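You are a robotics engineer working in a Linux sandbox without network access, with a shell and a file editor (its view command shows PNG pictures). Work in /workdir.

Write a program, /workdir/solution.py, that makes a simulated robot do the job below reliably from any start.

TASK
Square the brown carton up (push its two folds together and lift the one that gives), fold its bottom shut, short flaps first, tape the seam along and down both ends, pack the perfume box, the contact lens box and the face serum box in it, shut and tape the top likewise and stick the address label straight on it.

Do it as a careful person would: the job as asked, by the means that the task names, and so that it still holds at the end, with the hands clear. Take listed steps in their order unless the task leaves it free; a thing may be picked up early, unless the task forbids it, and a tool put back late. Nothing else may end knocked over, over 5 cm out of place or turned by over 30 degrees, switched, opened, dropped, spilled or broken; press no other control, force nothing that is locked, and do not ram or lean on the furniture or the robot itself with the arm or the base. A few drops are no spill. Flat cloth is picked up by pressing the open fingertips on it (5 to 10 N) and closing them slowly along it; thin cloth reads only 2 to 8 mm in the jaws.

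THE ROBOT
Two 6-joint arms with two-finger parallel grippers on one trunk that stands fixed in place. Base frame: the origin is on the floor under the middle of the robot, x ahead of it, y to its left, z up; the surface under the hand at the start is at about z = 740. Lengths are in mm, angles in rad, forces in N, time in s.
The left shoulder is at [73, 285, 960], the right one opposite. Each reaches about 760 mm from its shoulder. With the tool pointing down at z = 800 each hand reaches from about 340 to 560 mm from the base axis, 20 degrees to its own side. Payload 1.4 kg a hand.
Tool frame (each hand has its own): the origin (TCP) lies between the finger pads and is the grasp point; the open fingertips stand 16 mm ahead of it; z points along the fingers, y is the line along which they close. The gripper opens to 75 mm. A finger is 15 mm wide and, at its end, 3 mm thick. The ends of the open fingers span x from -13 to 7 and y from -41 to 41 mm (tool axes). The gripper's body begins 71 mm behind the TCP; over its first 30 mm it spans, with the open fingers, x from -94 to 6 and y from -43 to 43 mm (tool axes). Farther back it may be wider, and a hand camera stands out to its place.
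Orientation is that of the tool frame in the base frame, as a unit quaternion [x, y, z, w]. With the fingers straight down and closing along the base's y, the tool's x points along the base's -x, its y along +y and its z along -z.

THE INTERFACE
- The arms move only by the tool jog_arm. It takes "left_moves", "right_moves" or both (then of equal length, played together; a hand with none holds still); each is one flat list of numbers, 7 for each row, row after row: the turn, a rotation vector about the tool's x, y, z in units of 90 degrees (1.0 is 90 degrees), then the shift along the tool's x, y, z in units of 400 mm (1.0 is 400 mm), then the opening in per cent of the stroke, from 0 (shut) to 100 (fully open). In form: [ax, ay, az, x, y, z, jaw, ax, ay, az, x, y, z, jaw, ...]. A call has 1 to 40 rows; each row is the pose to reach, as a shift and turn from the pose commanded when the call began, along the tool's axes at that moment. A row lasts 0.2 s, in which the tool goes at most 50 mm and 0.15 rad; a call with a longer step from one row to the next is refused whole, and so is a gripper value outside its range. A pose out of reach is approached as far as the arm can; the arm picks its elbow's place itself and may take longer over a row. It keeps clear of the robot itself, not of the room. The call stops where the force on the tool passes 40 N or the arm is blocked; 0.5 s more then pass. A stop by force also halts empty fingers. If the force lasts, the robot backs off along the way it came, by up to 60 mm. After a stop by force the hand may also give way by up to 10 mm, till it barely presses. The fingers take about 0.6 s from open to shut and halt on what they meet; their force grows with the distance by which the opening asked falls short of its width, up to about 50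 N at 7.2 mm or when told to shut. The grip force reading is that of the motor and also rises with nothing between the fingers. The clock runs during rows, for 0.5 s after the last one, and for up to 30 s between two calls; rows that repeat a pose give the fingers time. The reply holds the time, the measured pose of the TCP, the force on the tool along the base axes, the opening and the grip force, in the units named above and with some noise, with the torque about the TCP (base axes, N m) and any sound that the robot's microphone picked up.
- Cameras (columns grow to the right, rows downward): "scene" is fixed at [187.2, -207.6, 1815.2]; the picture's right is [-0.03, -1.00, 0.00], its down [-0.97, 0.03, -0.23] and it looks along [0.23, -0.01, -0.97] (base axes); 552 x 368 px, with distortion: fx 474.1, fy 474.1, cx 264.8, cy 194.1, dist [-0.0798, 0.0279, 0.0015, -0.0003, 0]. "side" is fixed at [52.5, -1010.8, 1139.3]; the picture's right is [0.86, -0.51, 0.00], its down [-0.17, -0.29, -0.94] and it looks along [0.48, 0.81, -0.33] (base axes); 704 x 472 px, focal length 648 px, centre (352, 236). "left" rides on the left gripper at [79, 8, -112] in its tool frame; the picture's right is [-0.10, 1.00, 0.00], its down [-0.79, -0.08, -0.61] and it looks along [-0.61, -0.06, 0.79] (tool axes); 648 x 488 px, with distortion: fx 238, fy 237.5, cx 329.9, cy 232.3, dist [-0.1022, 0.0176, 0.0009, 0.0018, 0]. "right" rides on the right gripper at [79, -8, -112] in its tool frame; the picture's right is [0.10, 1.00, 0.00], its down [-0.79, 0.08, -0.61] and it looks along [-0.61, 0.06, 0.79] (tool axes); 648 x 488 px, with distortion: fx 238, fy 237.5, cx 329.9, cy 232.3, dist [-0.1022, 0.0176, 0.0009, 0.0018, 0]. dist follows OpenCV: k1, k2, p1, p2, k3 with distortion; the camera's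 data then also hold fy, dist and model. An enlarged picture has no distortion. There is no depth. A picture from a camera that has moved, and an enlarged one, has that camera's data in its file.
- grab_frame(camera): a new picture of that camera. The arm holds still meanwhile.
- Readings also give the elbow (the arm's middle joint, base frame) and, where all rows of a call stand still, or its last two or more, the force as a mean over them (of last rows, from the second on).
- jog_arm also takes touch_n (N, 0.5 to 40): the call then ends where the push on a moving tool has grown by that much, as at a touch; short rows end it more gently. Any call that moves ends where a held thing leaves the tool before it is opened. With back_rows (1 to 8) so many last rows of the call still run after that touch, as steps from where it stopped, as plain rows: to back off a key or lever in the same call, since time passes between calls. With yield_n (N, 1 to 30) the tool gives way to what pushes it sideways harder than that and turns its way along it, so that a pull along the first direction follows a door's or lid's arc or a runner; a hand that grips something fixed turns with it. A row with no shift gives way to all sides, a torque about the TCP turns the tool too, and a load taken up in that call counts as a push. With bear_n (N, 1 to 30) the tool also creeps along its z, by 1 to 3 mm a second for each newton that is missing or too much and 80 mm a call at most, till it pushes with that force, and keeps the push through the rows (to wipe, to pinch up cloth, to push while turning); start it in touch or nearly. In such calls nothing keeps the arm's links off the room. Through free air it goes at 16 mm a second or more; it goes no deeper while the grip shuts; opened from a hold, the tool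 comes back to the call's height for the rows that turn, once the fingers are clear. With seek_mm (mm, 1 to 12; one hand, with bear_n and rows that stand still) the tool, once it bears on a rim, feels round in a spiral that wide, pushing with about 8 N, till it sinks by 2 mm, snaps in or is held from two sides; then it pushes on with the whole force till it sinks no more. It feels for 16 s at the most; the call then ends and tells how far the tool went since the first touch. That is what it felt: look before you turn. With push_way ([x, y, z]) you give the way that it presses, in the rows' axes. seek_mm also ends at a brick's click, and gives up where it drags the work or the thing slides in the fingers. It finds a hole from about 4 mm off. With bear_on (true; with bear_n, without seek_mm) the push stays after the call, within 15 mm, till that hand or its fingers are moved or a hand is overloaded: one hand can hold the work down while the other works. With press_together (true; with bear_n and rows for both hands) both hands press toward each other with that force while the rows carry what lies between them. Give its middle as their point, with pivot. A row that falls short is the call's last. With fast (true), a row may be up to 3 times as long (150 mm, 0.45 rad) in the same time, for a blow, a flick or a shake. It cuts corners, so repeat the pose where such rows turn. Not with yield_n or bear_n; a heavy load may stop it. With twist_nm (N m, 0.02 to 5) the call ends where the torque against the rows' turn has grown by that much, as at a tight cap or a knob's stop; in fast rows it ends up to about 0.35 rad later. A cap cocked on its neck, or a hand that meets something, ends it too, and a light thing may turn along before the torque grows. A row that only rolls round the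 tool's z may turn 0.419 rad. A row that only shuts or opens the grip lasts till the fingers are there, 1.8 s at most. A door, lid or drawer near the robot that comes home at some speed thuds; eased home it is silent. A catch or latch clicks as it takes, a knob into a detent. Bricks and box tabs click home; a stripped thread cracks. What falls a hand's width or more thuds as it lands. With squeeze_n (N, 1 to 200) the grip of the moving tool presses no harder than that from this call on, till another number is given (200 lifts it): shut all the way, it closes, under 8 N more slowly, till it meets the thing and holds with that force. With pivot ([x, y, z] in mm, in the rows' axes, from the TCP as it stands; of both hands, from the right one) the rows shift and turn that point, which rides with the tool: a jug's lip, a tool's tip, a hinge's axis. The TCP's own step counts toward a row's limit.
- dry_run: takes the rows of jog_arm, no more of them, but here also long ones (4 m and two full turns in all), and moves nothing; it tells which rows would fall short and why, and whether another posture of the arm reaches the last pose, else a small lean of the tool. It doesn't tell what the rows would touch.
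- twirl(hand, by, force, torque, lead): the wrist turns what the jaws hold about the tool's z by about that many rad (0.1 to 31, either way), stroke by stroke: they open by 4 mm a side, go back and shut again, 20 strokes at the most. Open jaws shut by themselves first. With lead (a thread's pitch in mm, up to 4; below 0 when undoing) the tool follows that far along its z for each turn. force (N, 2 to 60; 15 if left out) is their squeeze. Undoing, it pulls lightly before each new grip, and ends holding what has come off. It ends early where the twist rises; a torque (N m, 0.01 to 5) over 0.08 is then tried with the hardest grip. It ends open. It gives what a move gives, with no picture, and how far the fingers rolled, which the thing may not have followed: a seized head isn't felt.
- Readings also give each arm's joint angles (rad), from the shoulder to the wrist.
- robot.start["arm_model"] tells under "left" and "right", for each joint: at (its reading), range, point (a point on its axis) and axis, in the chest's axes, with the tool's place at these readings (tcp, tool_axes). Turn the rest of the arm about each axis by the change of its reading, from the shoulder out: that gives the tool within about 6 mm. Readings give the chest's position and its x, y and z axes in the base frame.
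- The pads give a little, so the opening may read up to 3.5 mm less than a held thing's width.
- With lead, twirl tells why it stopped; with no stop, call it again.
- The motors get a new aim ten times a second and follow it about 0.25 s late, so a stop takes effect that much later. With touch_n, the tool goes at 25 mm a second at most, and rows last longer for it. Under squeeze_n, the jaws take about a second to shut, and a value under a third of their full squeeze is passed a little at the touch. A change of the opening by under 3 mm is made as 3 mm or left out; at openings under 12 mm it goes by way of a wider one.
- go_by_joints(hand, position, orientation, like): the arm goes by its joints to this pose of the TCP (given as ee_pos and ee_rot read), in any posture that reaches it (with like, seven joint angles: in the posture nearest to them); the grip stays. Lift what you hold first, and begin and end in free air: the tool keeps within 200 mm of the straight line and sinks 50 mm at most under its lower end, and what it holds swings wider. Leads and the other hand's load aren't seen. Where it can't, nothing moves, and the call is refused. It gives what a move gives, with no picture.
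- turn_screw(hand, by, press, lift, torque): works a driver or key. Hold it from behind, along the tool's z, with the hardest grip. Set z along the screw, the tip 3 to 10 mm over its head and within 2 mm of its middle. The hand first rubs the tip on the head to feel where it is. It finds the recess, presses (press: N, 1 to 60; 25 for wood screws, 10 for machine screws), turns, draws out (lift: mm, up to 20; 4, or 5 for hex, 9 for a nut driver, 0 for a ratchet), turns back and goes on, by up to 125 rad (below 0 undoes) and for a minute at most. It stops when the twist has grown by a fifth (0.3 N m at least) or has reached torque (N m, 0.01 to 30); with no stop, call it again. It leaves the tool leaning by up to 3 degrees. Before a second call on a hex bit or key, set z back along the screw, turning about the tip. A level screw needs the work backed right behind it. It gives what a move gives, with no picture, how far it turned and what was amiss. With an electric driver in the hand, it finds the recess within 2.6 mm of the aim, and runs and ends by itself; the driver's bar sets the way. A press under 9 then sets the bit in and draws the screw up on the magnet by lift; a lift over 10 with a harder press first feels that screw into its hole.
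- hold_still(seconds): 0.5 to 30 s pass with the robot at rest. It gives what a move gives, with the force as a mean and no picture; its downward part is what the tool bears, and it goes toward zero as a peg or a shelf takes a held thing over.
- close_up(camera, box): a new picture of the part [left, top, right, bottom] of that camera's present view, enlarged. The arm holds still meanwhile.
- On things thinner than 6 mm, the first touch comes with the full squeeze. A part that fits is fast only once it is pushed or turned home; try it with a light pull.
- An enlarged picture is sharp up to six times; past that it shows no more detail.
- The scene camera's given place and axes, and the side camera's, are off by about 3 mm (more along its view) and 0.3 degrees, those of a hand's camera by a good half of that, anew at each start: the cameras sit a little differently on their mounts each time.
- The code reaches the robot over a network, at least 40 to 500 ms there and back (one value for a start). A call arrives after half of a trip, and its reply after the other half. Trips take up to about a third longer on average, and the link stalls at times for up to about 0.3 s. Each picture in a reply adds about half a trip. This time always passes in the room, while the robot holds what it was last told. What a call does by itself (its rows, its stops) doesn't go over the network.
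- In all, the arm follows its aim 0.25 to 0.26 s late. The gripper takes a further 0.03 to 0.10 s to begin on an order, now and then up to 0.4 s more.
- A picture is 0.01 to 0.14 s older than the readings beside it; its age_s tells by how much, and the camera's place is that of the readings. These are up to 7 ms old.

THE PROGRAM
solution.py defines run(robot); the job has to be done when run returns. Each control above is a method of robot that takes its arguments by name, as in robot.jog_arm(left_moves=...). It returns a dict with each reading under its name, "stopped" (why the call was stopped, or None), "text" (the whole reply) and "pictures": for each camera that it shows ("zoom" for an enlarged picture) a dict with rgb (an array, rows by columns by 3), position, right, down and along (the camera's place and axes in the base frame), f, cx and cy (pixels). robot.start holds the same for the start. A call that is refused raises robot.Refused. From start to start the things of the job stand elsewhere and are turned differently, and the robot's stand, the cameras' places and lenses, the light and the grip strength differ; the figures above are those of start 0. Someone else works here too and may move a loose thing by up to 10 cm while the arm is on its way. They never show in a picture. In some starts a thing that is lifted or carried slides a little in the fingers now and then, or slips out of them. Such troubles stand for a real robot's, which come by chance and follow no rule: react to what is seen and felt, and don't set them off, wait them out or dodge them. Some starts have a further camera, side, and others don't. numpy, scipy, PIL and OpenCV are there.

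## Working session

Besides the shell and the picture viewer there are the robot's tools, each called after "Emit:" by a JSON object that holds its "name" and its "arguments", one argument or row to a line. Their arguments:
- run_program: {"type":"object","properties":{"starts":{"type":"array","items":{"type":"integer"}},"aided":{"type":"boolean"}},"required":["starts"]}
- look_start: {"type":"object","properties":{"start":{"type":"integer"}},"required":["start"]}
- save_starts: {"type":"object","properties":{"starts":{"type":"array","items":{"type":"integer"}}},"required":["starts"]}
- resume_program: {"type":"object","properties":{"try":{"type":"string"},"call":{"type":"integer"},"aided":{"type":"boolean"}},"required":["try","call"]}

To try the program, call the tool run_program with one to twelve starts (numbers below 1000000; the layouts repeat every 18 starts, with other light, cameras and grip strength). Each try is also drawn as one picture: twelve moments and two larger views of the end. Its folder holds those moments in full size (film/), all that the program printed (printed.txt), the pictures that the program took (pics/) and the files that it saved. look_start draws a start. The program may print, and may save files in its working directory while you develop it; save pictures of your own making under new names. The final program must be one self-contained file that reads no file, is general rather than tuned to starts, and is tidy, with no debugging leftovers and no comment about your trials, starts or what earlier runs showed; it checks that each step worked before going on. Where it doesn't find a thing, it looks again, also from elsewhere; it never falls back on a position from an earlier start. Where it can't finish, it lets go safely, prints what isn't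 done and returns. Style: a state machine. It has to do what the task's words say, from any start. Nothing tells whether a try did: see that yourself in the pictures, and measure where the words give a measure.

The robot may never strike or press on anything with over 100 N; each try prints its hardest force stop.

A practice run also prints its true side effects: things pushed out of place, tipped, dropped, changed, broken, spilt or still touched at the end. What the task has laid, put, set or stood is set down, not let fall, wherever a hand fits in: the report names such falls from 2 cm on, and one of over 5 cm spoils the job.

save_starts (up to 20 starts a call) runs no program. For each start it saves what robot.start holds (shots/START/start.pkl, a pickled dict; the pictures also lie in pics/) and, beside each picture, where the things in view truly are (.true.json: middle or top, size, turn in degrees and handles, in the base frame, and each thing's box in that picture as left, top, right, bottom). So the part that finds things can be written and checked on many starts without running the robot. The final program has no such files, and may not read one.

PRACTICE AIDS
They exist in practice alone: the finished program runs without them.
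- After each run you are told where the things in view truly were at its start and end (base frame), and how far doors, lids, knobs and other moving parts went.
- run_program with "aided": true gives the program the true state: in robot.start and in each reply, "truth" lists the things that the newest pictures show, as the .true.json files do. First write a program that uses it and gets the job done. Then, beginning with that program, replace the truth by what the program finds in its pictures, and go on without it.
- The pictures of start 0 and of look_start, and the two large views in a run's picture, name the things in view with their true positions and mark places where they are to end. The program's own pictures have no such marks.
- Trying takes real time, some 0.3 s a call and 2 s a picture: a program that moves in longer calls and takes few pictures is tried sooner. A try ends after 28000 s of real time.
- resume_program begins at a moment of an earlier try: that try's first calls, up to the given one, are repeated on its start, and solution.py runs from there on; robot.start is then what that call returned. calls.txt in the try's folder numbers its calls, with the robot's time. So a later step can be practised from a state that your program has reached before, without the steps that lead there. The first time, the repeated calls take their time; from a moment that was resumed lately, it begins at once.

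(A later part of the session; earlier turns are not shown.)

Emit:
{"name": "run_program", "arguments": {
  "starts": [9022,9023,9024,9025,9026,9027,9028,9029,9030,9031,9032,9033]
}}

```text
start 9022: the program ran to its end; ended at 2329 s after 1280 calls; force stops 0; side effects: none; picture: runs/115_start9022/film.png
truly, at the start (base frame, mm): brown carton middle [400.0, -65.0, 742.0], turned -90.0 degrees; perfume box middle [291.0, 92.0, 758.0], turned -92.0 degrees; brown carton inside top [355.0, -65.0, 818.0], turned -90.0 degrees; contact lens box middle [376.0, 371.0, 753.0], turned 158.0 degrees; face serum box middle [350.0, 230.0, 757.0], turned 111.0 degrees; address label middle [498.0, 150.0, 815.0], turned -90.0 degrees; brown carton left bottom flap middle [315.0, -35.0, 748.0], turned to 0.0 degrees (shut 90.0, open 0.0); brown carton front bottom flap middle [311.0, -65.0, 742.0], turned to 0.0 degrees (shut 90.0, open 0.0); brown carton left wall middle [400.0, -35.0, 748.0], turned to 2.0 degrees (shut 90.0, open 0.0); label feeder middle [531.0, 150.0, 777.0], turned -90.0 degrees; brown carton back bottom flap middle [311.0, -215.0, 751.0], turned to 0.0 degrees (shut 90.0, open 0.0); brown carton right bottom flap middle [315.0, -245.0, 744.0], turned to -0.0 degrees (shut 90.0, open 0.0); brown carton back wall middle [400.0, -215.0, 751.0], turned to 178.0 degrees (shut 90.0, open 0.0); brown carton left top flap middle [485.0, -35.0, 748.0], turned to 0.0 degrees (shut 90.0, open 0.0); brown carton front top flap middle [489.0, -65.0, 742.0], turned to 0.0 degrees (shut 90.0, open 0.0); brown carton right wall middle [400.0, -245.0, 744.0], turned to 2.0 degrees (shut 90.0, open 0.0)
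truly, at the end (base frame, mm): brown carton middle [420.0, -184.0, 792.0], turned -52.0 degrees; perfume box middle [370.0, -235.0, 765.0], turned 130.0 degrees; brown carton inside top [360.0, -232.0, 748.0], turned -52.0 degrees; contact lens box middle [323.0, -270.0, 760.0], turned -52.0 degrees; face serum box middle [411.0, -206.0, 764.0], turned -51.0 degrees; address label middle [326.0, -255.0, 845.0], turned -142.0 degrees; red tape gun middle [420.0, -479.0, 769.0], turned 11.0 degrees; brown carton back wall middle [301.0, -281.0, 792.0], turned to 90.8 degrees (shut 90.0, open 0.0); brown carton back top flap middle [331.0, -257.0, 843.0], turned to 90.2 degrees (shut 90.0, open 0.0); brown carton right top flap middle [403.0, -287.0, 839.0], turned to 89.9 degrees (shut 90.0, open 0.0); brown carton right wall middle [427.0, -317.0, 792.0], turned to 89.2 degrees (shut 90.0, open 0.0); brown carton back bottom flap middle [331.0, -257.0, 742.0], turned to 90.0 degrees (shut 90.0, open 0.0)
truly, parts that move: brown carton left bottom flap turns from 90 (shut) to 0 (open) degrees: 0 at the start, 0 to 137.1 on the way, 89.7 at the end; brown carton front bottom flap turns from 90 (shut) to 0 (open) degrees: 0 at the start, -24.4 to 90.3 on the way, 90 at the end; brown carton left wall turns from 90 (shut) to 0 (open) degrees: 2 at the start, 2 to 135 on the way, 89.2 at the end; brown carton back bottom flap turns from 90 (shut) to 0 (open) degrees: 0 at the start, -12.9 to 90.3 on the way, 90 at the end; brown carton right bottom flap turns from 90 (shut) to 0 (open) degrees: -0 at the start, -0 to 145.4 on the way, 89.7 at the end; brown carton back wall turns from 90 (shut) to 0 (open) degrees: 178 at the start, 45 to 178 on the way, 90.8 at the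 end; brown carton left top flap turns from 90 (shut) to 0 (open) degrees: 0 at the start, -1.3 to 137.3 on the way, 89.9 at the end; brown carton front top flap turns from 90 (shut) to 0 (open) degrees: 0 at the start, -29.2 to 90.3 on the way, 90.2 at the end
square: neither fold gave
The tape on the bottom isn't whole; I lay another strip.
pack: the hand has met something on its way down to the perfume box
pack: the hand has met something on its way down to the perfume box

start 9023: the program ran to its end; ended at 1751 s after 879 calls; force stops 0; side effects: none; picture: runs/115_start9023/film.png
truly, at the start (base frame, mm): perfume box middle [390.0, 8.0, 758.0], turned -28.0 degrees; brown carton inside top [440.0, -177.0, 818.0], turned -110.0 degrees; contact lens box middle [523.0, 156.0, 753.0], turned 92.0 degrees; face serum box middle [328.0, 189.0, 757.0], turned -17.0 degrees; address label middle [508.0, 10.0, 815.0], turned -90.0 degrees; brown carton back bottom flap middle [347.0, -303.0, 751.0], turned to 0.0 degrees (shut 90.0, open 0.0); brown carton front bottom flap middle [398.0, -162.0, 742.0], turned to 0.0 degrees (shut 90.0, open 0.0); brown carton left bottom flap middle [412.0, -135.0, 748.0], turned to 0.0 degrees (shut 90.0, open 0.0); brown carton right bottom flap middle [340.0, -333.0, 744.0], turned to -0.0 degrees (shut 90.0, open 0.0); brown carton back wall middle [430.0, -333.0, 751.0], turned to 178.0 degrees (shut 90.0, open 0.0); brown carton left wall middle [492.0, -164.0, 748.0], turned to 2.0 degrees (shut 90.0, open 0.0); brown carton right wall middle [420.0, -362.0, 744.0], turned to 2.0 degrees (shut 90.0, open 0.0); brown carton back top flap middle [514.0, -364.0, 751.0], turned to 0.0 degrees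 (shut 90.0, open 0.0); brown carton front top flap middle [565.0, -223.0, 742.0], turned to 0.0 degrees (shut 90.0, open 0.0); brown carton left top flap middle [572.0, -193.0, 748.0], turned to 0.0 degrees (shut 90.0, open 0.0); label feeder middle [541.0, 10.0, 777.0], turned -90.0 degrees
truly, at the end (base frame, mm): brown carton middle [445.0, -223.0, 792.0], turned -62.0 degrees; perfume box middle [386.0, -258.0, 765.0], turned 120.0 degrees; brown carton inside top [378.0, -259.0, 748.0], turned -62.0 degrees; contact lens box middle [335.0, -286.0, 760.0], turned 117.0 degrees; face serum box middle [429.0, -237.0, 764.0], turned 118.0 degrees; address label middle [341.0, -277.0, 845.0], turned -152.0 degrees; brown carton back wall middle [310.0, -296.0, 792.0], turned to 90.8 degrees (shut 90.0, open 0.0); brown carton back top flap middle [344.0, -278.0, 843.0], turned to 90.2 degrees (shut 90.0, open 0.0); brown carton right top flap middle [410.0, -320.0, 839.0], turned to 89.9 degrees (shut 90.0, open 0.0); brown carton right wall middle [428.0, -354.0, 792.0], turned to 89.2 degrees (shut 90.0, open 0.0); brown carton back bottom flap middle [344.0, -278.0, 742.0], turned to 90.0 degrees (shut 90.0, open 0.0); brown carton right bottom flap middle [410.0, -320.0, 745.0], turned to 89.7 degrees (shut 90.0, open 0.0); red tape gun middle [529.0, -571.0, 769.0], turned 33.0 degrees
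truly, parts that move: brown carton back bottom flap turns from 90 (shut) to 0 (open) degrees: 0 at the start, -28.9 to 90.3 on the way, 90 at the end; brown carton front bottom flap turns from 90 (shut) to 0 (open) degrees: 0 at the start, -23.5 to 90.3 on the way, 90 at the end; brown carton left bottom flap turns from 90 (shut) to 0 (open) degrees: 0 at the start, 0 to 138.4 on the way, 89.7 at the end; brown carton right bottom flap turns from 90 (shut) to 0 (open) degrees: -0 at the start, -0 to 144.8 on the way, 89.7 at the end; brown carton back wall turns from 90 (shut) to 0 (open) degrees: 178 at the start, 45 to 178 on the way, 90.8 at the end; brown carton left wall turns from 90 (shut) to 0 (open) degrees: 2 at the start, 2 to 135 on the way, 89.2 at the end; brown carton right wall turns from 90 (shut) to 0 (open) degrees: 2 at the start, 2 to 135 on the way, 89.2 at the end; brown carton back top flap turns from 90 (shut) to 0 (open) degrees: 0 at the start, -21.6 to 90.3 on the way, 90.2 at the end

start 9024: the program ran to its end; ended at 1330 s after 546 calls; force stops 0; side effects: none; picture: runs/115_start9024/film.png
truly, at the start (base frame, mm): brown carton middle [343.0, -190.0, 742.0], turned -95.0 degrees; perfume box middle [325.0, 132.0, 758.0], turned -164.0 degrees; brown carton inside top [299.0, -186.0, 818.0], turned -95.0 degrees; contact lens box middle [422.0, 24.0, 753.0], turned 85.0 degrees; face serum box middle [423.0, 293.0, 757.0], turned -72.0 degrees; address label middle [528.0, 90.0, 815.0], turned -81.0 degrees; brown carton left wall middle [346.0, -160.0, 748.0], turned to 2.0 degrees (shut 90.0, open 0.0); brown carton left top flap middle [430.0, -168.0, 748.0], turned to 0.0 degrees (shut 90.0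, open 0.0); brown carton left bottom flap middle [261.0, -153.0, 748.0], turned to 0.0 degrees (shut 90.0, open 0.0); brown carton front top flap middle [432.0, -198.0, 742.0], turned to 0.0 degrees (shut 90.0, open 0.0); brown carton front bottom flap middle [255.0, -182.0, 742.0], turned to 0.0 degrees (shut 90.0, open 0.0); brown carton back wall middle [330.0, -340.0, 751.0], turned to 178.0 degrees (shut 90.0, open 0.0); brown carton back top flap middle [418.0, -348.0, 751.0], turned to 0.0 degrees (shut 90.0, open 0.0); brown carton back bottom flap middle [241.0, -332.0, 751.0], turned to 0.0 degrees (shut 90.0, open 0.0); brown carton right wall middle [327.0, -370.0, 744.0], turned to 2.0 degrees (shut 90.0, open 0.0); brown carton right top flap middle [412.0, -377.0, 744.0], turned to -0.0 degrees (shut 90.0, open 0.0)
truly, at the end (base frame, mm): brown carton middle [307.0, -192.0, 866.0], turned -51.0 degrees; perfume box middle [325.0, 132.0, 758.0], turned -164.0 degrees; brown carton inside top [366.0, -143.0, 911.0], turned -51.0 degrees; contact lens box middle [290.0, 205.0, 753.0], turned -150.0 degrees; face serum box middle [423.0, 293.0, 757.0], turned -72.0 degrees; address label middle [528.0, 90.0, 815.0], turned -81.0 degrees
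truly, parts that move: brown carton left wall turns from 90 (shut) to 0 (open) degrees: 2 at the start, 2 to 135 on the way, 88.4 at the end; brown carton left top flap turns from 90 (shut) to 0 (open) degrees: 0 at the start, 0 to 0.1 on the way, 0.1 at the end; brown carton left bottom flap turns from 90 (shut) to 0 (open) degrees: 0 at the start, 0 to 139.4 on the way, 87.9 at the end; brown carton front top flap turns from 90 (shut) to 0 (open) degrees: 0 at the start, -0.4 to 5.6 on the way, 0.3 at the end; brown carton front bottom flap turns from 90 (shut) to 0 (open) degrees: 0 at the start, -23.8 to 76.9 on the way, 43.9 at the end; brown carton back wall turns from 90 (shut) to 0 (open) degrees: 178 at the start, 45 to 178 on the way, 91.6 at the end; brown carton back top flap turns from 90 (shut) to 0 (open) degrees: 0 at the start, -0.3 to 5.1 on the way, 1.1 at the end; brown carton back bottom flap turns from 90 (shut) to 0 (open) degrees: 0 at the start, -15.8 to 77.5 on the way, 44.6 at the end
tape: stopped in row 27 (right hand): the held thing left the tool
tape: no room to move the tape gun
tape: no room to move the tape gun
tape: no room to move the tape gun
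tape: no room to move the tape gun
tape: no room to move the tape gun
tape: no room to move the tape gun
tape: no room to move the tape gun
tape: no room to move the tape gun
tape: I didn't manage to tape the bottom

start 9025: the program ran to its end; ended at 1745 s after 971 calls; force stops 0; side effects: none; picture: runs/115_start9025/film.png
truly, at the start (base frame, mm): brown carton middle [400.0, -65.0, 742.0], turned -90.0 degrees; perfume box middle [387.0, 112.0, 758.0], turned 179.0 degrees; brown carton inside top [355.0, -65.0, 818.0], turned -90.0 degrees; contact lens box middle [488.0, 273.0, 753.0], turned 177.0 degrees; face serum box middle [404.0, 296.0, 757.0], turned -89.0 degrees; address label middle [498.0, 150.0, 815.0], turned -90.0 degrees; brown carton left bottom flap middle [315.0, -35.0, 748.0], turned to 0.0 degrees (shut 90.0, open 0.0); brown carton front bottom flap middle [311.0, -65.0, 742.0], turned to 0.0 degrees (shut 90.0, open 0.0); brown carton left wall middle [400.0, -35.0, 748.0], turned to 2.0 degrees (shut 90.0, open 0.0); brown carton back bottom flap middle [311.0, -215.0, 751.0], turned to 0.0 degrees (shut 90.0, open 0.0); brown carton back wall middle [400.0, -215.0, 751.0], turned to 178.0 degrees (shut 90.0, open 0.0); brown carton right bottom flap middle [315.0, -245.0, 744.0], turned to -0.0 degrees (shut 90.0, open 0.0); brown carton right wall middle [400.0, -245.0, 744.0], turned to 2.0 degrees (shut 90.0, open 0.0); brown carton left top flap middle [485.0, -35.0, 748.0], turned to 0.0 degrees (shut 90.0, open 0.0); brown carton front top flap middle [489.0, -65.0, 742.0], turned to 0.0 degrees (shut 90.0, open 0.0); brown carton back top flap middle [489.0, -215.0, 751.0], turned to 0.0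 degrees (shut 90.0, open 0.0)
truly, at the end (base frame, mm): brown carton middle [422.0, -94.0, 792.0], turned -52.0 degrees; perfume box middle [370.0, -144.0, 765.0], turned -51.0 degrees; brown carton inside top [361.0, -142.0, 748.0], turned -52.0 degrees; contact lens box middle [325.0, -180.0, 760.0], turned -52.0 degrees; face serum box middle [411.0, -114.0, 764.0], turned -51.0 degrees; address label middle [335.0, -171.0, 845.0], turned -142.0 degrees; red tape gun middle [421.0, -478.0, 769.0], turned 11.0 degrees
truly, parts that move: brown carton left bottom flap turns from 90 (shut) to 0 (open) degrees: 0 at the start, 0 to 141.1 on the way, 89.7 at the end; brown carton front bottom flap turns from 90 (shut) to 0 (open) degrees: 0 at the start, -23.8 to 90.3 on the way, 90 at the end; brown carton left wall turns from 90 (shut) to 0 (open) degrees: 2 at the start, 2 to 135 on the way, 88.7 at the end; brown carton back bottom flap turns from 90 (shut) to 0 (open) degrees: 0 at the start, -30.8 to 90.3 on the way, 90 at the end; brown carton back wall turns from 90 (shut) to 0 (open) degrees: 178 at the start, 45 to 178 on the way, 91.3 at the end; brown carton right bottom flap turns from 90 (shut) to 0 (open) degrees: -0 at the start, -0 to 147.9 on the way, 89.7 at the end; brown carton right wall turns from 90 (shut) to 0 (open) degrees: 2 at the start, 2 to 135 on the way, 88.7 at the end; brown carton left top flap turns from 90 (shut) to 0 (open) degrees: 0 at the start, -1.3 to 140.5 on the way, 89.9 at the end

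start 9026: the program ran to its end; ended at 1482 s after 870 calls; force stops 0; side effects: none; picture: runs/115_start9026/film.png
truly, at the start (base frame, mm): brown carton middle [340.0, -108.0, 742.0], turned -79.0 degrees; perfume box middle [357.0, 194.0, 758.0], turned 119.0 degrees; brown carton inside top [296.0, -117.0, 818.0], turned -79.0 degrees; contact lens box middle [272.0, 184.0, 753.0], turned 95.0 degrees; face serum box middle [526.0, 264.0, 757.0], turned -100.0 degrees; address label middle [535.0, 101.0, 815.0], turned -118.0 degrees; brown carton left wall middle [334.0, -79.0, 748.0], turned to 2.0 degrees (shut 90.0, open 0.0); brown carton left bottom flap middle [251.0, -96.0, 748.0], turned to 0.0 degrees (shut 90.0, open 0.0); brown carton front bottom flap middle [253.0, -126.0, 742.0], turned to 0.0 degrees (shut 90.0, open 0.0); brown carton left top flap middle [417.0, -62.0, 748.0], turned to 0.0 degrees (shut 90.0, open 0.0); brown carton front top flap middle [427.0, -91.0, 742.0], turned to 0.0 degrees (shut 90.0, open 0.0); brown carton back wall middle [370.0, -255.0, 751.0], turned to 178.0 degrees (shut 90.0, open 0.0); brown carton back bottom flap middle [283.0, -273.0, 751.0], turned to 0.0 degrees (shut 90.0, open 0.0); brown carton back top flap middle [457.0, -238.0, 751.0], turned to 0.0 degrees (shut 90.0, open 0.0); brown carton right wall middle [376.0, -285.0, 744.0], turned to 2.0 degrees (shut 90.0, open 0.0); brown carton right bottom flap middle [293.0, -302.0, 744.0], turned to -0.0 degrees (shut 90.0, open 0.0)
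truly, at the end (base frame, mm): brown carton middle [418.0, -128.0, 792.0], turned -51.0 degrees; perfume box middle [371.0, -177.0, 765.0], turned -49.0 degrees; brown carton inside top [358.0, -176.0, 748.0], turned -51.0 degrees; contact lens box middle [320.0, -213.0, 760.0], turned 129.0 degrees; face serum box middle [409.0, -147.0, 764.0], turned 129.0 degrees; address label middle [335.0, -208.0, 845.0], turned -139.0 degrees; red tape gun middle [456.0, -494.0, 769.0], turned 22.0 degrees; brown carton back wall middle [301.0, -227.0, 792.0], turned to 91.1 degrees (shut 90.0, open 0.0); brown carton back top flap middle [330.0, -203.0, 843.0], turned to 90.3 degrees (shut 90.0, open 0.0)
truly, parts that move: brown carton left wall turns from 90 (shut) to 0 (open) degrees: 2 at the start, 2 to 135 on the way, 88.9 at the end; brown carton left bottom flap turns from 90 (shut) to 0 (open) degrees: 0 at the start, 0 to 137.6 on the way, 89.7 at the end; brown carton front bottom flap turns from 90 (shut) to 0 (open) degrees: 0 at the start, -26.1 to 90.3 on the way, 90 at the end; brown carton left top flap turns from 90 (shut) to 0 (open) degrees: 0 at the start, 0 to 137.8 on the way, 90 at the end; brown carton front top flap turns from 90 (shut) to 0 (open) degrees: 0 at the start, -23.9 to 90.3 on the way, 90.2 at the end; brown carton back wall turns from 90 (shut) to 0 (open) degrees: 178 at the start, 45 to 178 on the way, 91.1 at the end; brown carton back bottom flap turns from 90 (shut) to 0 (open) degrees: 0 at the start, -14.2 to 90.3 on the way, 90 at the end; brown carton back top flap turns from 90 (shut) to 0 (open) degrees: 0 at the start, -22.5 to 90.3 on the way, 90.3 at the end

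start 9027: the program ran to its end; ended at 1797 s after 989 calls; force stops 0; side effects: none; picture: runs/115_start9027/film.png
truly, at the start (base frame, mm): brown carton middle [379.0, -207.0, 742.0], turned -80.0 degrees; perfume box middle [392.0, 32.0, 758.0], turned -9.0 degrees; brown carton inside top [335.0, -214.0, 818.0], turned -80.0 degrees; contact lens box middle [308.0, 148.0, 753.0], turned 18.0 degrees; face serum box middle [498.0, 141.0, 757.0], turned -77.0 degrees; address label middle [508.0, -18.0, 815.0], turned -83.0 degrees; brown carton left bottom flap middle [290.0, -192.0, 748.0], turned to 0.0 degrees (shut 90.0, open 0.0); brown carton front bottom flap middle [292.0, -222.0, 742.0], turned to 0.0 degrees (shut 90.0, open 0.0); brown carton left wall middle [374.0, -177.0, 748.0], turned to 2.0 degrees (shut 90.0, open 0.0); brown carton back bottom flap middle [317.0, -370.0, 751.0], turned to 0.0 degrees (shut 90.0, open 0.0); brown carton back wall middle [405.0, -354.0, 751.0], turned to 178.0 degrees (shut 90.0, open 0.0); brown carton right bottom flap middle [327.0, -398.0, 744.0], turned to -0.0 degrees (shut 90.0, open 0.0); brown carton right wall middle [410.0, -384.0, 744.0], turned to 2.0 degrees (shut 90.0, open 0.0); brown carton left top flap middle [458.0, -162.0, 748.0], turned to 0.0 degrees (shut 90.0, open 0.0); brown carton front top flap middle [467.0, -191.0, 742.0], turned to 0.0 degrees (shut 90.0, open 0.0); brown carton back top flap middle [493.0, -339.0, 751.0], turned to 0.0 degrees (shut 90.0, open 0.0)
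truly, at the end (base frame, mm): brown carton middle [458.0, -238.0, 792.0], turned -77.0 degrees; perfume box middle [392.0, -260.0, 765.0], turned 104.0 degrees; brown carton inside top [384.0, -256.0, 748.0], turned -77.0 degrees; contact lens box middle [333.0, -272.0, 760.0], turned 103.0 degrees; face serum box middle [441.0, -250.0, 764.0], turned 103.0 degrees; address label middle [344.0, -268.0, 845.0], turned -167.0 degrees; brown carton right wall middle [408.0, -361.0, 792.0], turned to 89.3 degrees (shut 90.0, open 0.0); brown carton right top flap middle [399.0, -323.0, 839.0], turned to 90.6 degrees (shut 90.0, open 0.0); red tape gun middle [476.0, -606.0, 769.0], turned -7.0 degrees; brown carton back wall middle [309.0, -275.0, 792.0], turned to 90.7 degrees (shut 90.0, open 0.0); brown carton back top flap middle [346.0, -266.0, 843.0], turned to 90.3 degrees (shut 90.0, open 0.0); brown carton right bottom flap middle [399.0, -323.0, 745.0], turned to 89.7 degrees (shut 90.0, open 0.0); folded pyjama top middle [420.0, 897.0, 771.0], turned -89.0 degrees; brown carton back bottom flap middle [346.0, -266.0, 742.0], turned to 90.0 degrees (shut 90.0, open 0.0); folded pyjama top middle [412.0, 900.0, 750.0], turned -91.0 degrees
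truly, parts that move: brown carton left bottom flap turns from 90 (shut) to 0 (open) degrees: 0 at the start, 0 to 138.4 on the way, 89.7 at the end; brown carton front bottom flap turns from 90 (shut) to 0 (open) degrees: 0 at the start, -25.4 to 90.3 on the way, 90 at the end; brown carton left wall turns from 90 (shut) to 0 (open) degrees: 2 at the start, 2 to 135 on the way, 89.3 at the end; brown carton back bottom flap turns from 90 (shut) to 0 (open) degrees: 0 at the start, -17.2 to 90.3 on the way, 90 at the end; brown carton back wall turns from 90 (shut) to 0 (open) degrees: 178 at the start, 45 to 178 on the way, 90.7 at the end; brown carton right bottom flap turns from 90 (shut) to 0 (open) degrees: -0 at the start, -0 to 148.7 on the way, 89.7 at the end; brown carton right wall turns from 90 (shut) to 0 (open) degrees: 2 at the start, 2 to 135 on the way, 89.3 at the end; brown carton left top flap turns from 90 (shut) to 0 (open) degrees: 0 at the start, 0 to 139.4 on the way, 89.9 at the end
clear_table: the face serum box isn't where it was

start 9028: the program ran to its end; ended at 1643 s after 959 calls; force stops 0; side effects: none; picture: runs/115_start9028/film.png
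truly, at the start (base frame, mm): brown carton middle [389.0, -74.0, 742.0], turned -124.0 degrees; perfume box middle [240.0, 118.0, 758.0], turned 168.0 degrees; brown carton inside top [353.0, -49.0, 818.0], turned -124.0 degrees; contact lens box middle [336.0, 159.0, 753.0], turned -84.0 degrees; face serum box middle [448.0, 312.0, 757.0], turned 167.0 degrees; address label middle [482.0, 176.0, 815.0], turned -94.0 degrees; brown carton back bottom flap middle [231.0, -148.0, 751.0], turned to 0.0 degrees (shut 90.0, open 0.0); brown carton front bottom flap middle [316.0, -24.0, 742.0], turned to 0.0 degrees (shut 90.0, open 0.0); brown carton left bottom flap middle [336.0, -1.0, 748.0], turned to 0.0 degrees (shut 90.0, open 0.0); brown carton back wall middle [305.0, -198.0, 751.0], turned to 178.0 degrees (shut 90.0, open 0.0); brown carton left wall middle [407.0, -49.0, 748.0], turned to 2.0 degrees (shut 90.0, open 0.0); brown carton right wall middle [288.0, -223.0, 744.0], turned to 2.0 degrees (shut 90.0, open 0.0); label feeder middle [515.0, 173.0, 777.0], turned -94.0 degrees; brown carton left top flap middle [477.0, -97.0, 748.0], turned to 0.0 degrees (shut 90.0, open 0.0); brown carton back top flap middle [378.0, -248.0, 751.0], turned to 0.0 degrees (shut 90.0, open 0.0); brown carton front top flap middle [463.0, -124.0, 742.0], turned to 0.0 degrees (shut 90.0, open 0.0)
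truly, at the end (base frame, mm): brown carton middle [429.0, -96.0, 792.0], turned -50.0 degrees; perfume box middle [381.0, -146.0, 765.0], turned -48.0 degrees; brown carton inside top [371.0, -145.0, 748.0], turned -50.0 degrees; contact lens box middle [336.0, -186.0, 760.0], turned 130.0 degrees; face serum box middle [422.0, -116.0, 764.0], turned -50.0 degrees; address label middle [343.0, -174.0, 845.0], turned -139.0 degrees; red tape gun middle [372.0, -429.0, 769.0], turned 0.0 degrees
truly, parts that move: brown carton back bottom flap turns from 90 (shut) to 0 (open) degrees: 0 at the start, -16.9 to 90.3 on the way, 90 at the end; brown carton front bottom flap turns from 90 (shut) to 0 (open) degrees: 0 at the start, -27.1 to 90.3 on the way, 90 at the end; brown carton left bottom flap turns from 90 (shut) to 0 (open) degrees: 0 at the start, 0 to 138.2 on the way, 89.7 at the end; brown carton back wall turns from 90 (shut) to 0 (open) degrees: 178 at the start, 45 to 178 on the way, 91.2 at the end; brown carton left wall turns from 90 (shut) to 0 (open) degrees: 2 at the start, 2 to 135 on the way, 88.8 at the end; brown carton right wall turns from 90 (shut) to 0 (open) degrees: 2 at the start, 2 to 135 on the way, 88.8 at the end; brown carton left top flap turns from 90 (shut) to 0 (open) degrees: 0 at the start, -1.3 to 137.3 on the way, 89.9 at the end; brown carton back top flap turns from 90 (shut) to 0 (open) degrees: 0 at the start, -23.2 to 90.3 on the way, 90.3 at the end
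turn_over: stopped in row 1 (right hand): the held thing left the tool
turn_over: the left hand didn't get hold of the flap

start 9029: the program ran to its end; ended at 2039 s after 955 calls; force stops 0; side effects: none; picture: runs/115_start9029/film.png
truly, at the start (base frame, mm): brown carton middle [440.0, -175.0, 742.0], turned -86.0 degrees; perfume box middle [399.0, 2.0, 758.0], turned -91.0 degrees; brown carton inside top [396.0, -178.0, 818.0], turned -86.0 degrees; contact lens box middle [464.0, 203.0, 753.0], turned -175.0 degrees; face serum box middle [294.0, 295.0, 757.0], turned 16.0 degrees; address label middle [498.0, 100.0, 815.0], turned -90.0 degrees; brown carton left bottom flap middle [354.0, -151.0, 748.0], turned to 0.0 degrees (shut 90.0, open 0.0); brown carton front bottom flap middle [352.0, -181.0, 742.0], turned to 0.0 degrees (shut 90.0, open 0.0); brown carton left wall middle [438.0, -145.0, 748.0], turned to 2.0 degrees (shut 90.0, open 0.0); brown carton back bottom flap middle [363.0, -331.0, 751.0], turned to 0.0 degrees (shut 90.0, open 0.0); brown carton back wall middle [451.0, -324.0, 751.0], turned to 178.0 degrees (shut 90.0, open 0.0); brown carton right bottom flap middle [369.0, -360.0, 744.0], turned to -0.0 degrees (shut 90.0, open 0.0); brown carton left top flap middle [523.0, -138.0, 748.0], turned to 0.0 degrees (shut 90.0, open 0.0); brown carton front top flap middle [529.0, -168.0, 742.0], turned to 0.0 degrees (shut 90.0, open 0.0); brown carton right wall middle [454.0, -354.0, 744.0], turned to 2.0 degrees (shut 90.0, open 0.0); label feeder middle [531.0, 100.0, 777.0], turned -90.0 degrees
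truly, at the end (base frame, mm): brown carton middle [417.0, -194.0, 792.0], turned -52.0 degrees; perfume box middle [374.0, -245.0, 764.0], turned 128.0 degrees; brown carton inside top [357.0, -241.0, 748.0], turned -52.0 degrees; contact lens box middle [318.0, -277.0, 760.0], turned -51.0 degrees; face serum box middle [410.0, -216.0, 764.0], turned 129.0 degrees; address label middle [329.0, -261.0, 846.0], turned -141.0 degrees; red tape gun middle [423.0, -529.0, 769.0], turned 11.0 degrees; brown carton back wall middle [297.0, -289.0, 792.0], turned to 90.2 degrees (shut 90.0, open 0.0); brown carton back top flap middle [327.0, -266.0, 843.0], turned to 90.2 degrees (shut 90.0, open 0.0); brown carton right top flap middle [399.0, -295.0, 839.0], turned to 89.9 degrees (shut 90.0, open 0.0); brown carton right wall middle [423.0, -325.0, 792.0], turned to 89.8 degrees (shut 90.0, open 0.0); brown carton back bottom flap middle [327.0, -266.0, 742.0], turned to 90.0 degrees (shut 90.0, open 0.0)
truly, parts that move: brown carton left bottom flap turns from 90 (shut) to 0 (open) degrees: 0 at the start, 0 to 139.6 on the way, 89.7 at the end; brown carton front bottom flap turns from 90 (shut) to 0 (open) degrees: 0 at the start, -24 to 90.3 on the way, 90 at the end; brown carton left wall turns from 90 (shut) to 0 (open) degrees: 2 at the start, 2 to 135 on the way, 89.8 at the end; brown carton back bottom flap turns from 90 (shut) to 0 (open) degrees: 0 at the start, -23.6 to 90.3 on the way, 90 at the end; brown carton back wall turns from 90 (shut) to 0 (open) degrees: 178 at the start, 45 to 178 on the way, 90.2 at the end; brown carton right bottom flap turns from 90 (shut) to 0 (open) degrees: -0 at the start, -0 to 146.3 on the way, 89.7 at the end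; brown carton left top flap turns from 90 (shut) to 0 (open) degrees: 0 at the start, -1.4 to 137.6 on the way, 89.9 at the end; brown carton front top flap turns from 90 (shut) to 0 (open) degrees: 0 at the start, -23.7 to 90.3 on the way, 90.2 at the end

start 9030: the program ran to its end; ended at 1874 s after 947 calls; force stops 0; side effects: none; picture: runs/115_start9030/film.png
truly, at the start (base frame, mm): brown carton middle [500.0, -165.0, 742.0], turned -90.0 degrees; perfume box middle [496.0, 4.0, 758.0], turned 176.0 degrees; brown carton inside top [455.0, -165.0, 818.0], turned -90.0 degrees; contact lens box middle [351.0, 127.0, 753.0], turned -99.0 degrees; face serum box middle [523.0, 157.0, 757.0], turned -99.0 degrees; address label middle [598.0, 50.0, 815.0], turned -90.0 degrees; brown carton front bottom flap middle [411.0, -165.0, 742.0], turned to 0.0 degrees (shut 90.0, open 0.0); brown carton left bottom flap middle [415.0, -135.0, 748.0], turned to 0.0 degrees (shut 90.0, open 0.0); brown carton back bottom flap middle [411.0, -315.0, 751.0], turned to 0.0 degrees (shut 90.0, open 0.0); brown carton right bottom flap middle [415.0, -345.0, 744.0], turned to -0.0 degrees (shut 90.0, open 0.0); brown carton left wall middle [500.0, -135.0, 748.0], turned to 2.0 degrees (shut 90.0, open 0.0); brown carton back wall middle [500.0, -315.0, 751.0], turned to 178.0 degrees (shut 90.0, open 0.0); brown carton right wall middle [500.0, -345.0, 744.0], turned to 2.0 degrees (shut 90.0, open 0.0); brown carton left top flap middle [585.0, -135.0, 748.0], turned to 0.0 degrees (shut 90.0, open 0.0); brown carton front top flap middle [589.0, -165.0, 742.0], turned to 0.0 degrees (shut 90.0, open 0.0); brown carton back top flap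 middle [589.0, -315.0, 751.0], turned to 0.0 degrees (shut 90.0, open 0.0)
truly, at the end (base frame, mm): brown carton middle [444.0, -100.0, 792.0], turned -53.0 degrees; perfume box middle [394.0, -149.0, 765.0], turned 127.0 degrees; brown carton inside top [383.0, -146.0, 748.0], turned -53.0 degrees; contact lens box middle [345.0, -183.0, 760.0], turned -54.0 degrees; face serum box middle [434.0, -118.0, 764.0], turned -53.0 degrees; address label middle [352.0, -172.0, 845.0], turned -143.0 degrees; red tape gun middle [521.0, -584.0, 769.0], turned 11.0 degrees
truly, parts that move: brown carton front bottom flap turns from 90 (shut) to 0 (open) degrees: 0 at the start, -24.2 to 90.3 on the way, 90 at the end; brown carton left bottom flap turns from 90 (shut) to 0 (open) degrees: 0 at the start, 0 to 138.6 on the way, 89.7 at the end; brown carton back bottom flap turns from 90 (shut) to 0 (open) degrees: 0 at the start, -22.6 to 90.3 on the way, 90 at the end; brown carton right bottom flap turns from 90 (shut) to 0 (open) degrees: -0 at the start, -0 to 144.4 on the way, 89.7 at the end; brown carton left wall turns from 90 (shut) to 0 (open) degrees: 2 at the start, 2 to 135 on the way, 89.5 at the end; brown carton back wall turns from 90 (shut) to 0 (open) degrees: 178 at the start, 45 to 178 on the way, 90.5 at the end; brown carton right wall turns from 90 (shut) to 0 (open) degrees: 2 at the start, 2 to 135 on the way, 89.5 at the end; brown carton left top flap turns from 90 (shut) to 0 (open) degrees: 0 at the start, 0 to 138.4 on the way, 89.9 at the end
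clear_table: the perfume box isn't where it was

start 9031: the program ran to its end; ended at 1493 s after 897 calls; force stops 0; side effects: none; picture: runs/115_start9031/film.png
truly, at the start (base frame, mm): brown carton middle [391.0, -84.0, 742.0], turned -94.0 degrees; perfume box middle [283.0, 91.0, 758.0], turned 157.0 degrees; brown carton inside top [347.0, -81.0, 818.0], turned -94.0 degrees; contact lens box middle [262.0, 260.0, 753.0], turned -52.0 degrees; face serum box middle [423.0, 329.0, 757.0], turned -43.0 degrees; address label middle [500.0, 161.0, 815.0], turned -72.0 degrees; brown carton left bottom flap middle [308.0, -48.0, 748.0], turned to 0.0 degrees (shut 90.0, open 0.0); brown carton front bottom flap middle [302.0, -78.0, 742.0], turned to 0.0 degrees (shut 90.0, open 0.0); brown carton left wall middle [393.0, -54.0, 748.0], turned to 2.0 degrees (shut 90.0, open 0.0); brown carton back bottom flap middle [292.0, -228.0, 751.0], turned to 0.0 degrees (shut 90.0, open 0.0); label feeder middle [532.0, 171.0, 777.0], turned -72.0 degrees; brown carton back wall middle [381.0, -234.0, 751.0], turned to 178.0 degrees (shut 90.0, open 0.0); brown carton left top flap middle [478.0, -60.0, 748.0], turned to 0.0 degrees (shut 90.0, open 0.0); brown carton front top flap middle [480.0, -90.0, 742.0], turned to 0.0 degrees (shut 90.0, open 0.0); brown carton right bottom flap middle [294.0, -258.0, 744.0], turned to -0.0 degrees (shut 90.0, open 0.0); brown carton right wall middle [379.0, -264.0, 744.0], turned to 2.0 degrees (shut 90.0, open 0.0)
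truly, at the end (base frame, mm): brown carton middle [429.0, -90.0, 792.0], turned -52.0 degrees; perfume box middle [375.0, -136.0, 765.0], turned -49.0 degrees; brown carton inside top [369.0, -137.0, 748.0], turned -52.0 degrees; contact lens box middle [328.0, -166.0, 760.0], turned 125.0 degrees; face serum box middle [415.0, -103.0, 764.0], turned 128.0 degrees; address label middle [338.0, -168.0, 845.0], turned -142.0 degrees; red tape gun middle [429.0, -474.0, 769.0], turned 2.0 degrees
truly, parts that move: brown carton left bottom flap turns from 90 (shut) to 0 (open) degrees: 0 at the start, 0 to 140.8 on the way, 89.7 at the end; brown carton front bottom flap turns from 90 (shut) to 0 (open) degrees: 0 at the start, -25.6 to 90.3 on the way, 90 at the end; brown carton left wall turns from 90 (shut) to 0 (open) degrees: 2 at the start, 2 to 135 on the way, 89.6 at the end; brown carton back bottom flap turns from 90 (shut) to 0 (open) degrees: 0 at the start, -14.2 to 90.3 on the way, 90 at the end; brown carton back wall turns from 90 (shut) to 0 (open) degrees: 178 at the start, 45 to 178 on the way, 90.4 at the end; brown carton left top flap turns from 90 (shut) to 0 (open) degrees: 0 at the start, 0 to 139.2 on the way, 90 at the end; brown carton front top flap turns from 90 (shut) to 0 (open) degrees: 0 at the start, -20.6 to 90.3 on the way, 90.2 at the end; brown carton right bottom flap turns from 90 (shut) to 0 (open) degrees: -0 at the start, -0 to 143.7 on the way, 89.7 at the end

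start 9032: the program ran to its end; ended at 1760 s after 920 calls; force stops 0; side effects: none; picture: runs/115_start9032/film.png
truly, at the start (base frame, mm): brown carton middle [468.0, -109.0, 742.0], turned -93.0 degrees; perfume box middle [389.0, 73.0, 758.0], turned -172.0 degrees; brown carton inside top [423.0, -107.0, 818.0], turned -93.0 degrees; contact lens box middle [380.0, 244.0, 753.0], turned -25.0 degrees; face serum box middle [264.0, 29.0, 757.0], turned -47.0 degrees; address label middle [506.0, 112.0, 815.0], turned -71.0 degrees; brown carton left bottom flap middle [385.0, -74.0, 748.0], turned to 0.0 degrees (shut 90.0, open 0.0); label feeder middle [537.0, 123.0, 777.0], turned -71.0 degrees; brown carton back bottom flap middle [371.0, -254.0, 751.0], turned to 0.0 degrees (shut 90.0, open 0.0); brown carton front bottom flap middle [379.0, -104.0, 742.0], turned to 0.0 degrees (shut 90.0, open 0.0); brown carton right bottom flap middle [373.0, -284.0, 744.0], turned to -0.0 degrees (shut 90.0, open 0.0); brown carton left wall middle [470.0, -79.0, 748.0], turned to 2.0 degrees (shut 90.0, open 0.0); brown carton back wall middle [460.0, -259.0, 751.0], turned to 178.0 degrees (shut 90.0, open 0.0); brown carton right wall middle [458.0, -289.0, 744.0], turned to 2.0 degrees (shut 90.0, open 0.0); brown carton left top flap middle [554.0, -83.0, 748.0], turned to 0.0 degrees (shut 90.0, open 0.0); brown carton back top flap middle [548.0, -263.0, 751.0], turned to 0.0 degrees (shut 90.0, open 0.0)
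truly, at the end (base frame, mm): brown carton middle [439.0, -125.0, 792.0], turned -52.0 degrees; perfume box middle [396.0, -178.0, 764.0], turned 129.0 degrees; brown carton inside top [379.0, -173.0, 748.0], turned -52.0 degrees; contact lens box middle [346.0, -217.0, 760.0], turned 129.0 degrees; face serum box middle [432.0, -148.0, 764.0], turned 129.0 degrees; address label middle [352.0, -206.0, 845.0], turned -142.0 degrees; red tape gun middle [464.0, -516.0, 769.0], turned 12.0 degrees; brown carton back wall middle [319.0, -221.0, 792.0], turned to 90.4 degrees (shut 90.0, open 0.0)
truly, parts that move: brown carton left bottom flap turns from 90 (shut) to 0 (open) degrees: 0 at the start, 0 to 137.7 on the way, 89.7 at the end; brown carton back bottom flap turns from 90 (shut) to 0 (open) degrees: 0 at the start, -23.2 to 90.3 on the way, 90 at the end; brown carton front bottom flap turns from 90 (shut) to 0 (open) degrees: 0 at the start, -24.5 to 90.3 on the way, 90 at the end; brown carton right bottom flap turns from 90 (shut) to 0 (open) degrees: -0 at the start, -0 to 146.3 on the way, 89.7 at the end; brown carton left wall turns from 90 (shut) to 0 (open) degrees: 2 at the start, 2 to 135 on the way, 89.6 at the end; brown carton back wall turns from 90 (shut) to 0 (open) degrees: 178 at the start, 45 to 178 on the way, 90.4 at the end; brown carton right wall turns from 90 (shut) to 0 (open) degrees: 2 at the start, 2 to 135 on the way, 89.6 at the end; brown carton left top flap turns from 90 (shut) to 0 (open) degrees: 0 at the start, -1 to 136 on the way, 89.9 at the end

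start 9033: the program ran to its end; ended at 1576 s after 944 calls; force stops 0; side effects: none; picture: runs/115_start9033/film.png
truly, at the start (base frame, mm): brown carton middle [387.0, -120.0, 742.0], turned -83.0 degrees; perfume box middle [371.0, 71.0, 758.0], turned -76.0 degrees; brown carton inside top [342.0, -126.0, 818.0], turned -83.0 degrees; contact lens box middle [436.0, 280.0, 753.0], turned -6.0 degrees; face serum box middle [272.0, 127.0, 757.0], turned -149.0 degrees; address label middle [519.0, 78.0, 815.0], turned -68.0 degrees; brown carton left bottom flap middle [299.0, -100.0, 748.0], turned to 0.0 degrees (shut 90.0, open 0.0); brown carton front bottom flap middle [299.0, -131.0, 742.0], turned to 0.0 degrees (shut 90.0, open 0.0); brown carton left wall middle [383.0, -90.0, 748.0], turned to 2.0 degrees (shut 90.0, open 0.0); brown carton back bottom flap middle [316.0, -280.0, 751.0], turned to 0.0 degrees (shut 90.0, open 0.0); label feeder middle [550.0, 91.0, 777.0], turned -68.0 degrees; brown carton left top flap middle [467.0, -80.0, 748.0], turned to 0.0 degrees (shut 90.0, open 0.0); brown carton back wall middle [405.0, -269.0, 751.0], turned to 178.0 degrees (shut 90.0, open 0.0); brown carton right bottom flap middle [324.0, -309.0, 744.0], turned to -0.0 degrees (shut 90.0, open 0.0); brown carton front top flap middle [475.0, -110.0, 742.0], turned to 0.0 degrees (shut 90.0, open 0.0); brown carton right wall middle [408.0, -299.0, 744.0], turned to 2.0 degrees (shut 90.0, open 0.0)
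truly, at the end (base frame, mm): brown carton middle [461.0, -215.0, 792.0], turned -62.0 degrees; perfume box middle [401.0, -254.0, 765.0], turned 118.0 degrees; brown carton inside top [393.0, -252.0, 748.0], turned -62.0 degrees; contact lens box middle [351.0, -282.0, 760.0], turned 118.0 degrees; face serum box middle [445.0, -231.0, 764.0], turned -60.0 degrees; address label middle [355.0, -275.0, 845.0], turned -151.0 degrees; red tape gun middle [407.0, -516.0, 769.0], turned 6.0 degrees; brown carton back wall middle [327.0, -290.0, 792.0], turned to 90.8 degrees (shut 90.0, open 0.0); brown carton back top flap middle [360.0, -272.0, 843.0], turned to 90.2 degrees (shut 90.0, open 0.0); brown carton right top flap middle [426.0, -313.0, 839.0], turned to 89.9 degrees (shut 90.0, open 0.0); brown carton right wall middle [445.0, -347.0, 792.0], turned to 89.2 degrees (shut 90.0, open 0.0); brown carton back bottom flap middle [360.0, -272.0, 742.0], turned to 90.0 degrees (shut 90.0, open 0.0); brown carton right bottom flap middle [426.0, -313.0, 745.0], turned to 89.7 degrees (shut 90.0, open 0.0)
truly, parts that move: brown carton left bottom flap turns from 90 (shut) to 0 (open) degrees: 0 at the start, 0 to 141.1 on the way, 89.7 at the end; brown carton front bottom flap turns from 90 (shut) to 0 (open) degrees: 0 at the start, -25 to 90.3 on the way, 90 at the end; brown carton left wall turns from 90 (shut) to 0 (open) degrees: 2 at the start, 2 to 135 on the way, 89.2 at the end; brown carton back bottom flap turns from 90 (shut) to 0 (open) degrees: 0 at the start, -27.2 to 90.3 on the way, 90 at the end; brown carton left top flap turns from 90 (shut) to 0 (open) degrees: 0 at the start, 0 to 141.8 on the way, 89.9 at the end; brown carton back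 wall turns from 90 (shut) to 0 (open) degrees: 178 at the start, 45 to 178 on the way, 90.8 at the end; brown carton right bottom flap turns from 90 (shut) to 0 (open) degrees: -0 at the start, -0 to 144.8 on the way, 89.7 at the end; brown carton front top flap turns from 90 (shut) to 0 (open) degrees: 0 at the start, -23.6 to 90.3 on the way, 90.2 at the end
```

```bash
cd /workdir; grep -v "^   TEXT" runs/115_start9024/log.txt | tail -48 | cut -c1-170; grep TEXT runs/115_start9024/log.txt | tail -5; ls runs/115_start9024 | tr '\n' ' '
```

```text
  . on end? contact lens box 0.64 0.31
  . on end? perfume box 0.66 0.28
tape n=353 t=828 cpu=99
!! tape no room to move the tape gun ['ready_gun', 'shove', 'shove_gun', 'need'] 362
  . TROUBLE tape no room to move the tape gun
  . seen 367 -141 S yaw 39 skew 88 [43 87 43 87] 0.89
  . on end? contact lens box 0.65 0.28
  . on end? perfume box 0.68 0.3
tape n=380 t=898 cpu=109
!! tape no room to move the tape gun ['ready_gun', 'shove', 'shove_gun', 'need'] 389
  . TROUBLE tape no room to move the tape gun
  . seen 367 -141 S yaw 39 skew 88 [43 87 44 87] 0.89
  . on end? contact lens box 0.64 0.29
  . on end? perfume box 0.68 0.29
tape n=407 t=968 cpu=119
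!! tape no room to move the tape gun ['ready_gun', 'shove', 'shove_gun', 'need'] 416
  . TROUBLE tape no room to move the tape gun
  . seen 367 -141 S yaw 39 skew 88 [42 87 44 87] 0.9
  . on end? contact lens box 0.63 0.29
  . on end? perfume box 0.68 0.28
tape n=434 t=1039 cpu=130
!! tape no room to move the tape gun ['ready_gun', 'shove', 'shove_gun', 'need'] 443
  . TROUBLE tape no room to move the tape gun
  . seen 367 -141 S yaw 39 skew 88 [42 87 44 87] 0.89
  . on end? contact lens box 0.65 0.31
  . on end? perfume box 0.65 0.28
tape n=461 t=1110 cpu=141
!! tape no room to move the tape gun ['ready_gun', 'shove', 'shove_gun', 'need'] 470
  . TROUBLE tape no room to move the tape gun
  . seen 367 -141 S yaw 39 skew 88 [43 87 44 87] 0.89
  . on end? contact lens box 0.66 0.3
  . on end? perfume box 0.63 0.3
tape n=488 t=1180 cpu=151
!! tape no room to move the tape gun ['ready_gun', 'shove', 'shove_gun', 'need'] 497
  . TROUBLE tape no room to move the tape gun
  . seen 367 -141 S yaw 39 skew 88 [43 87 44 87] 0.89
  . on end? contact lens box 0.64 0.31
  . on end? perfume box 0.65 0.31
tape n=515 t=1250 cpu=160
!! tape no room to move the tape gun ['ready_gun', 'shove', 'shove_gun', 'need'] 524
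  . TROUBLE tape no room to move the tape gun
  . seen 367 -141 S yaw 40 skew 88 [43 87 44 87] 0.89
  . on end? contact lens box 0.64 0.3
  . on end? perfume box 0.67 0.29
tape n=542 t=1319 cpu=170
!! tape I didn't manage to tape the bottom ['attempt'] 542
  . TROUBLE tape I didn't manage to tape the bottom
END 1328.4 taping the bottom, packing the face serum box, packing the contact lens box, packing the perfume box, taping the top, the label, putting the tape gun back
   TEXT[287] stopped in row 27 (right hand): the held thing left the tool; the commanded pose is now the measured one
calibrate_23.ck calibrate_41.ck calibrate_5.ck calls.txt clear_table_52.ck clear_table_75.ck film film.png find_flat_0.ck fold_longs_213.ck fold_longs_235.ck fold_shorts_169.ck fold_shorts_191.ck log.txt pics printed.txt see001.pkl see002.pkl see003.pkl see004.pkl see005.pkl see006.pkl see007.pkl see008.pkl see011.pkl see012.pkl see015.pkl see016.pkl see017.pkl see018.pkl see019.pkl see020.pkl see021.pkl see022.pkl solution.py square_131.ck square_78.ck stand_up_142.ck tape_308.ck tape_353.ck tape_380.ck tape_407.ck tape_434.ck tape_461.ck tape_488.ck tape_515.ck tape_542.ck v001_see.png v002_see.png v003_see.png v004_see.png v005_see.png v006_see.png v007_see.png v008_see.png v009_trouble.png v010_trouble.png v011_see.png v012_see.png v013_trouble.png v014_trouble.png v015_see.png v016_see.png v017_see.png v018_see.png v019_see.png v020_see.png v021_see.png v022_see.png v023_end.png v024_end.png 
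```

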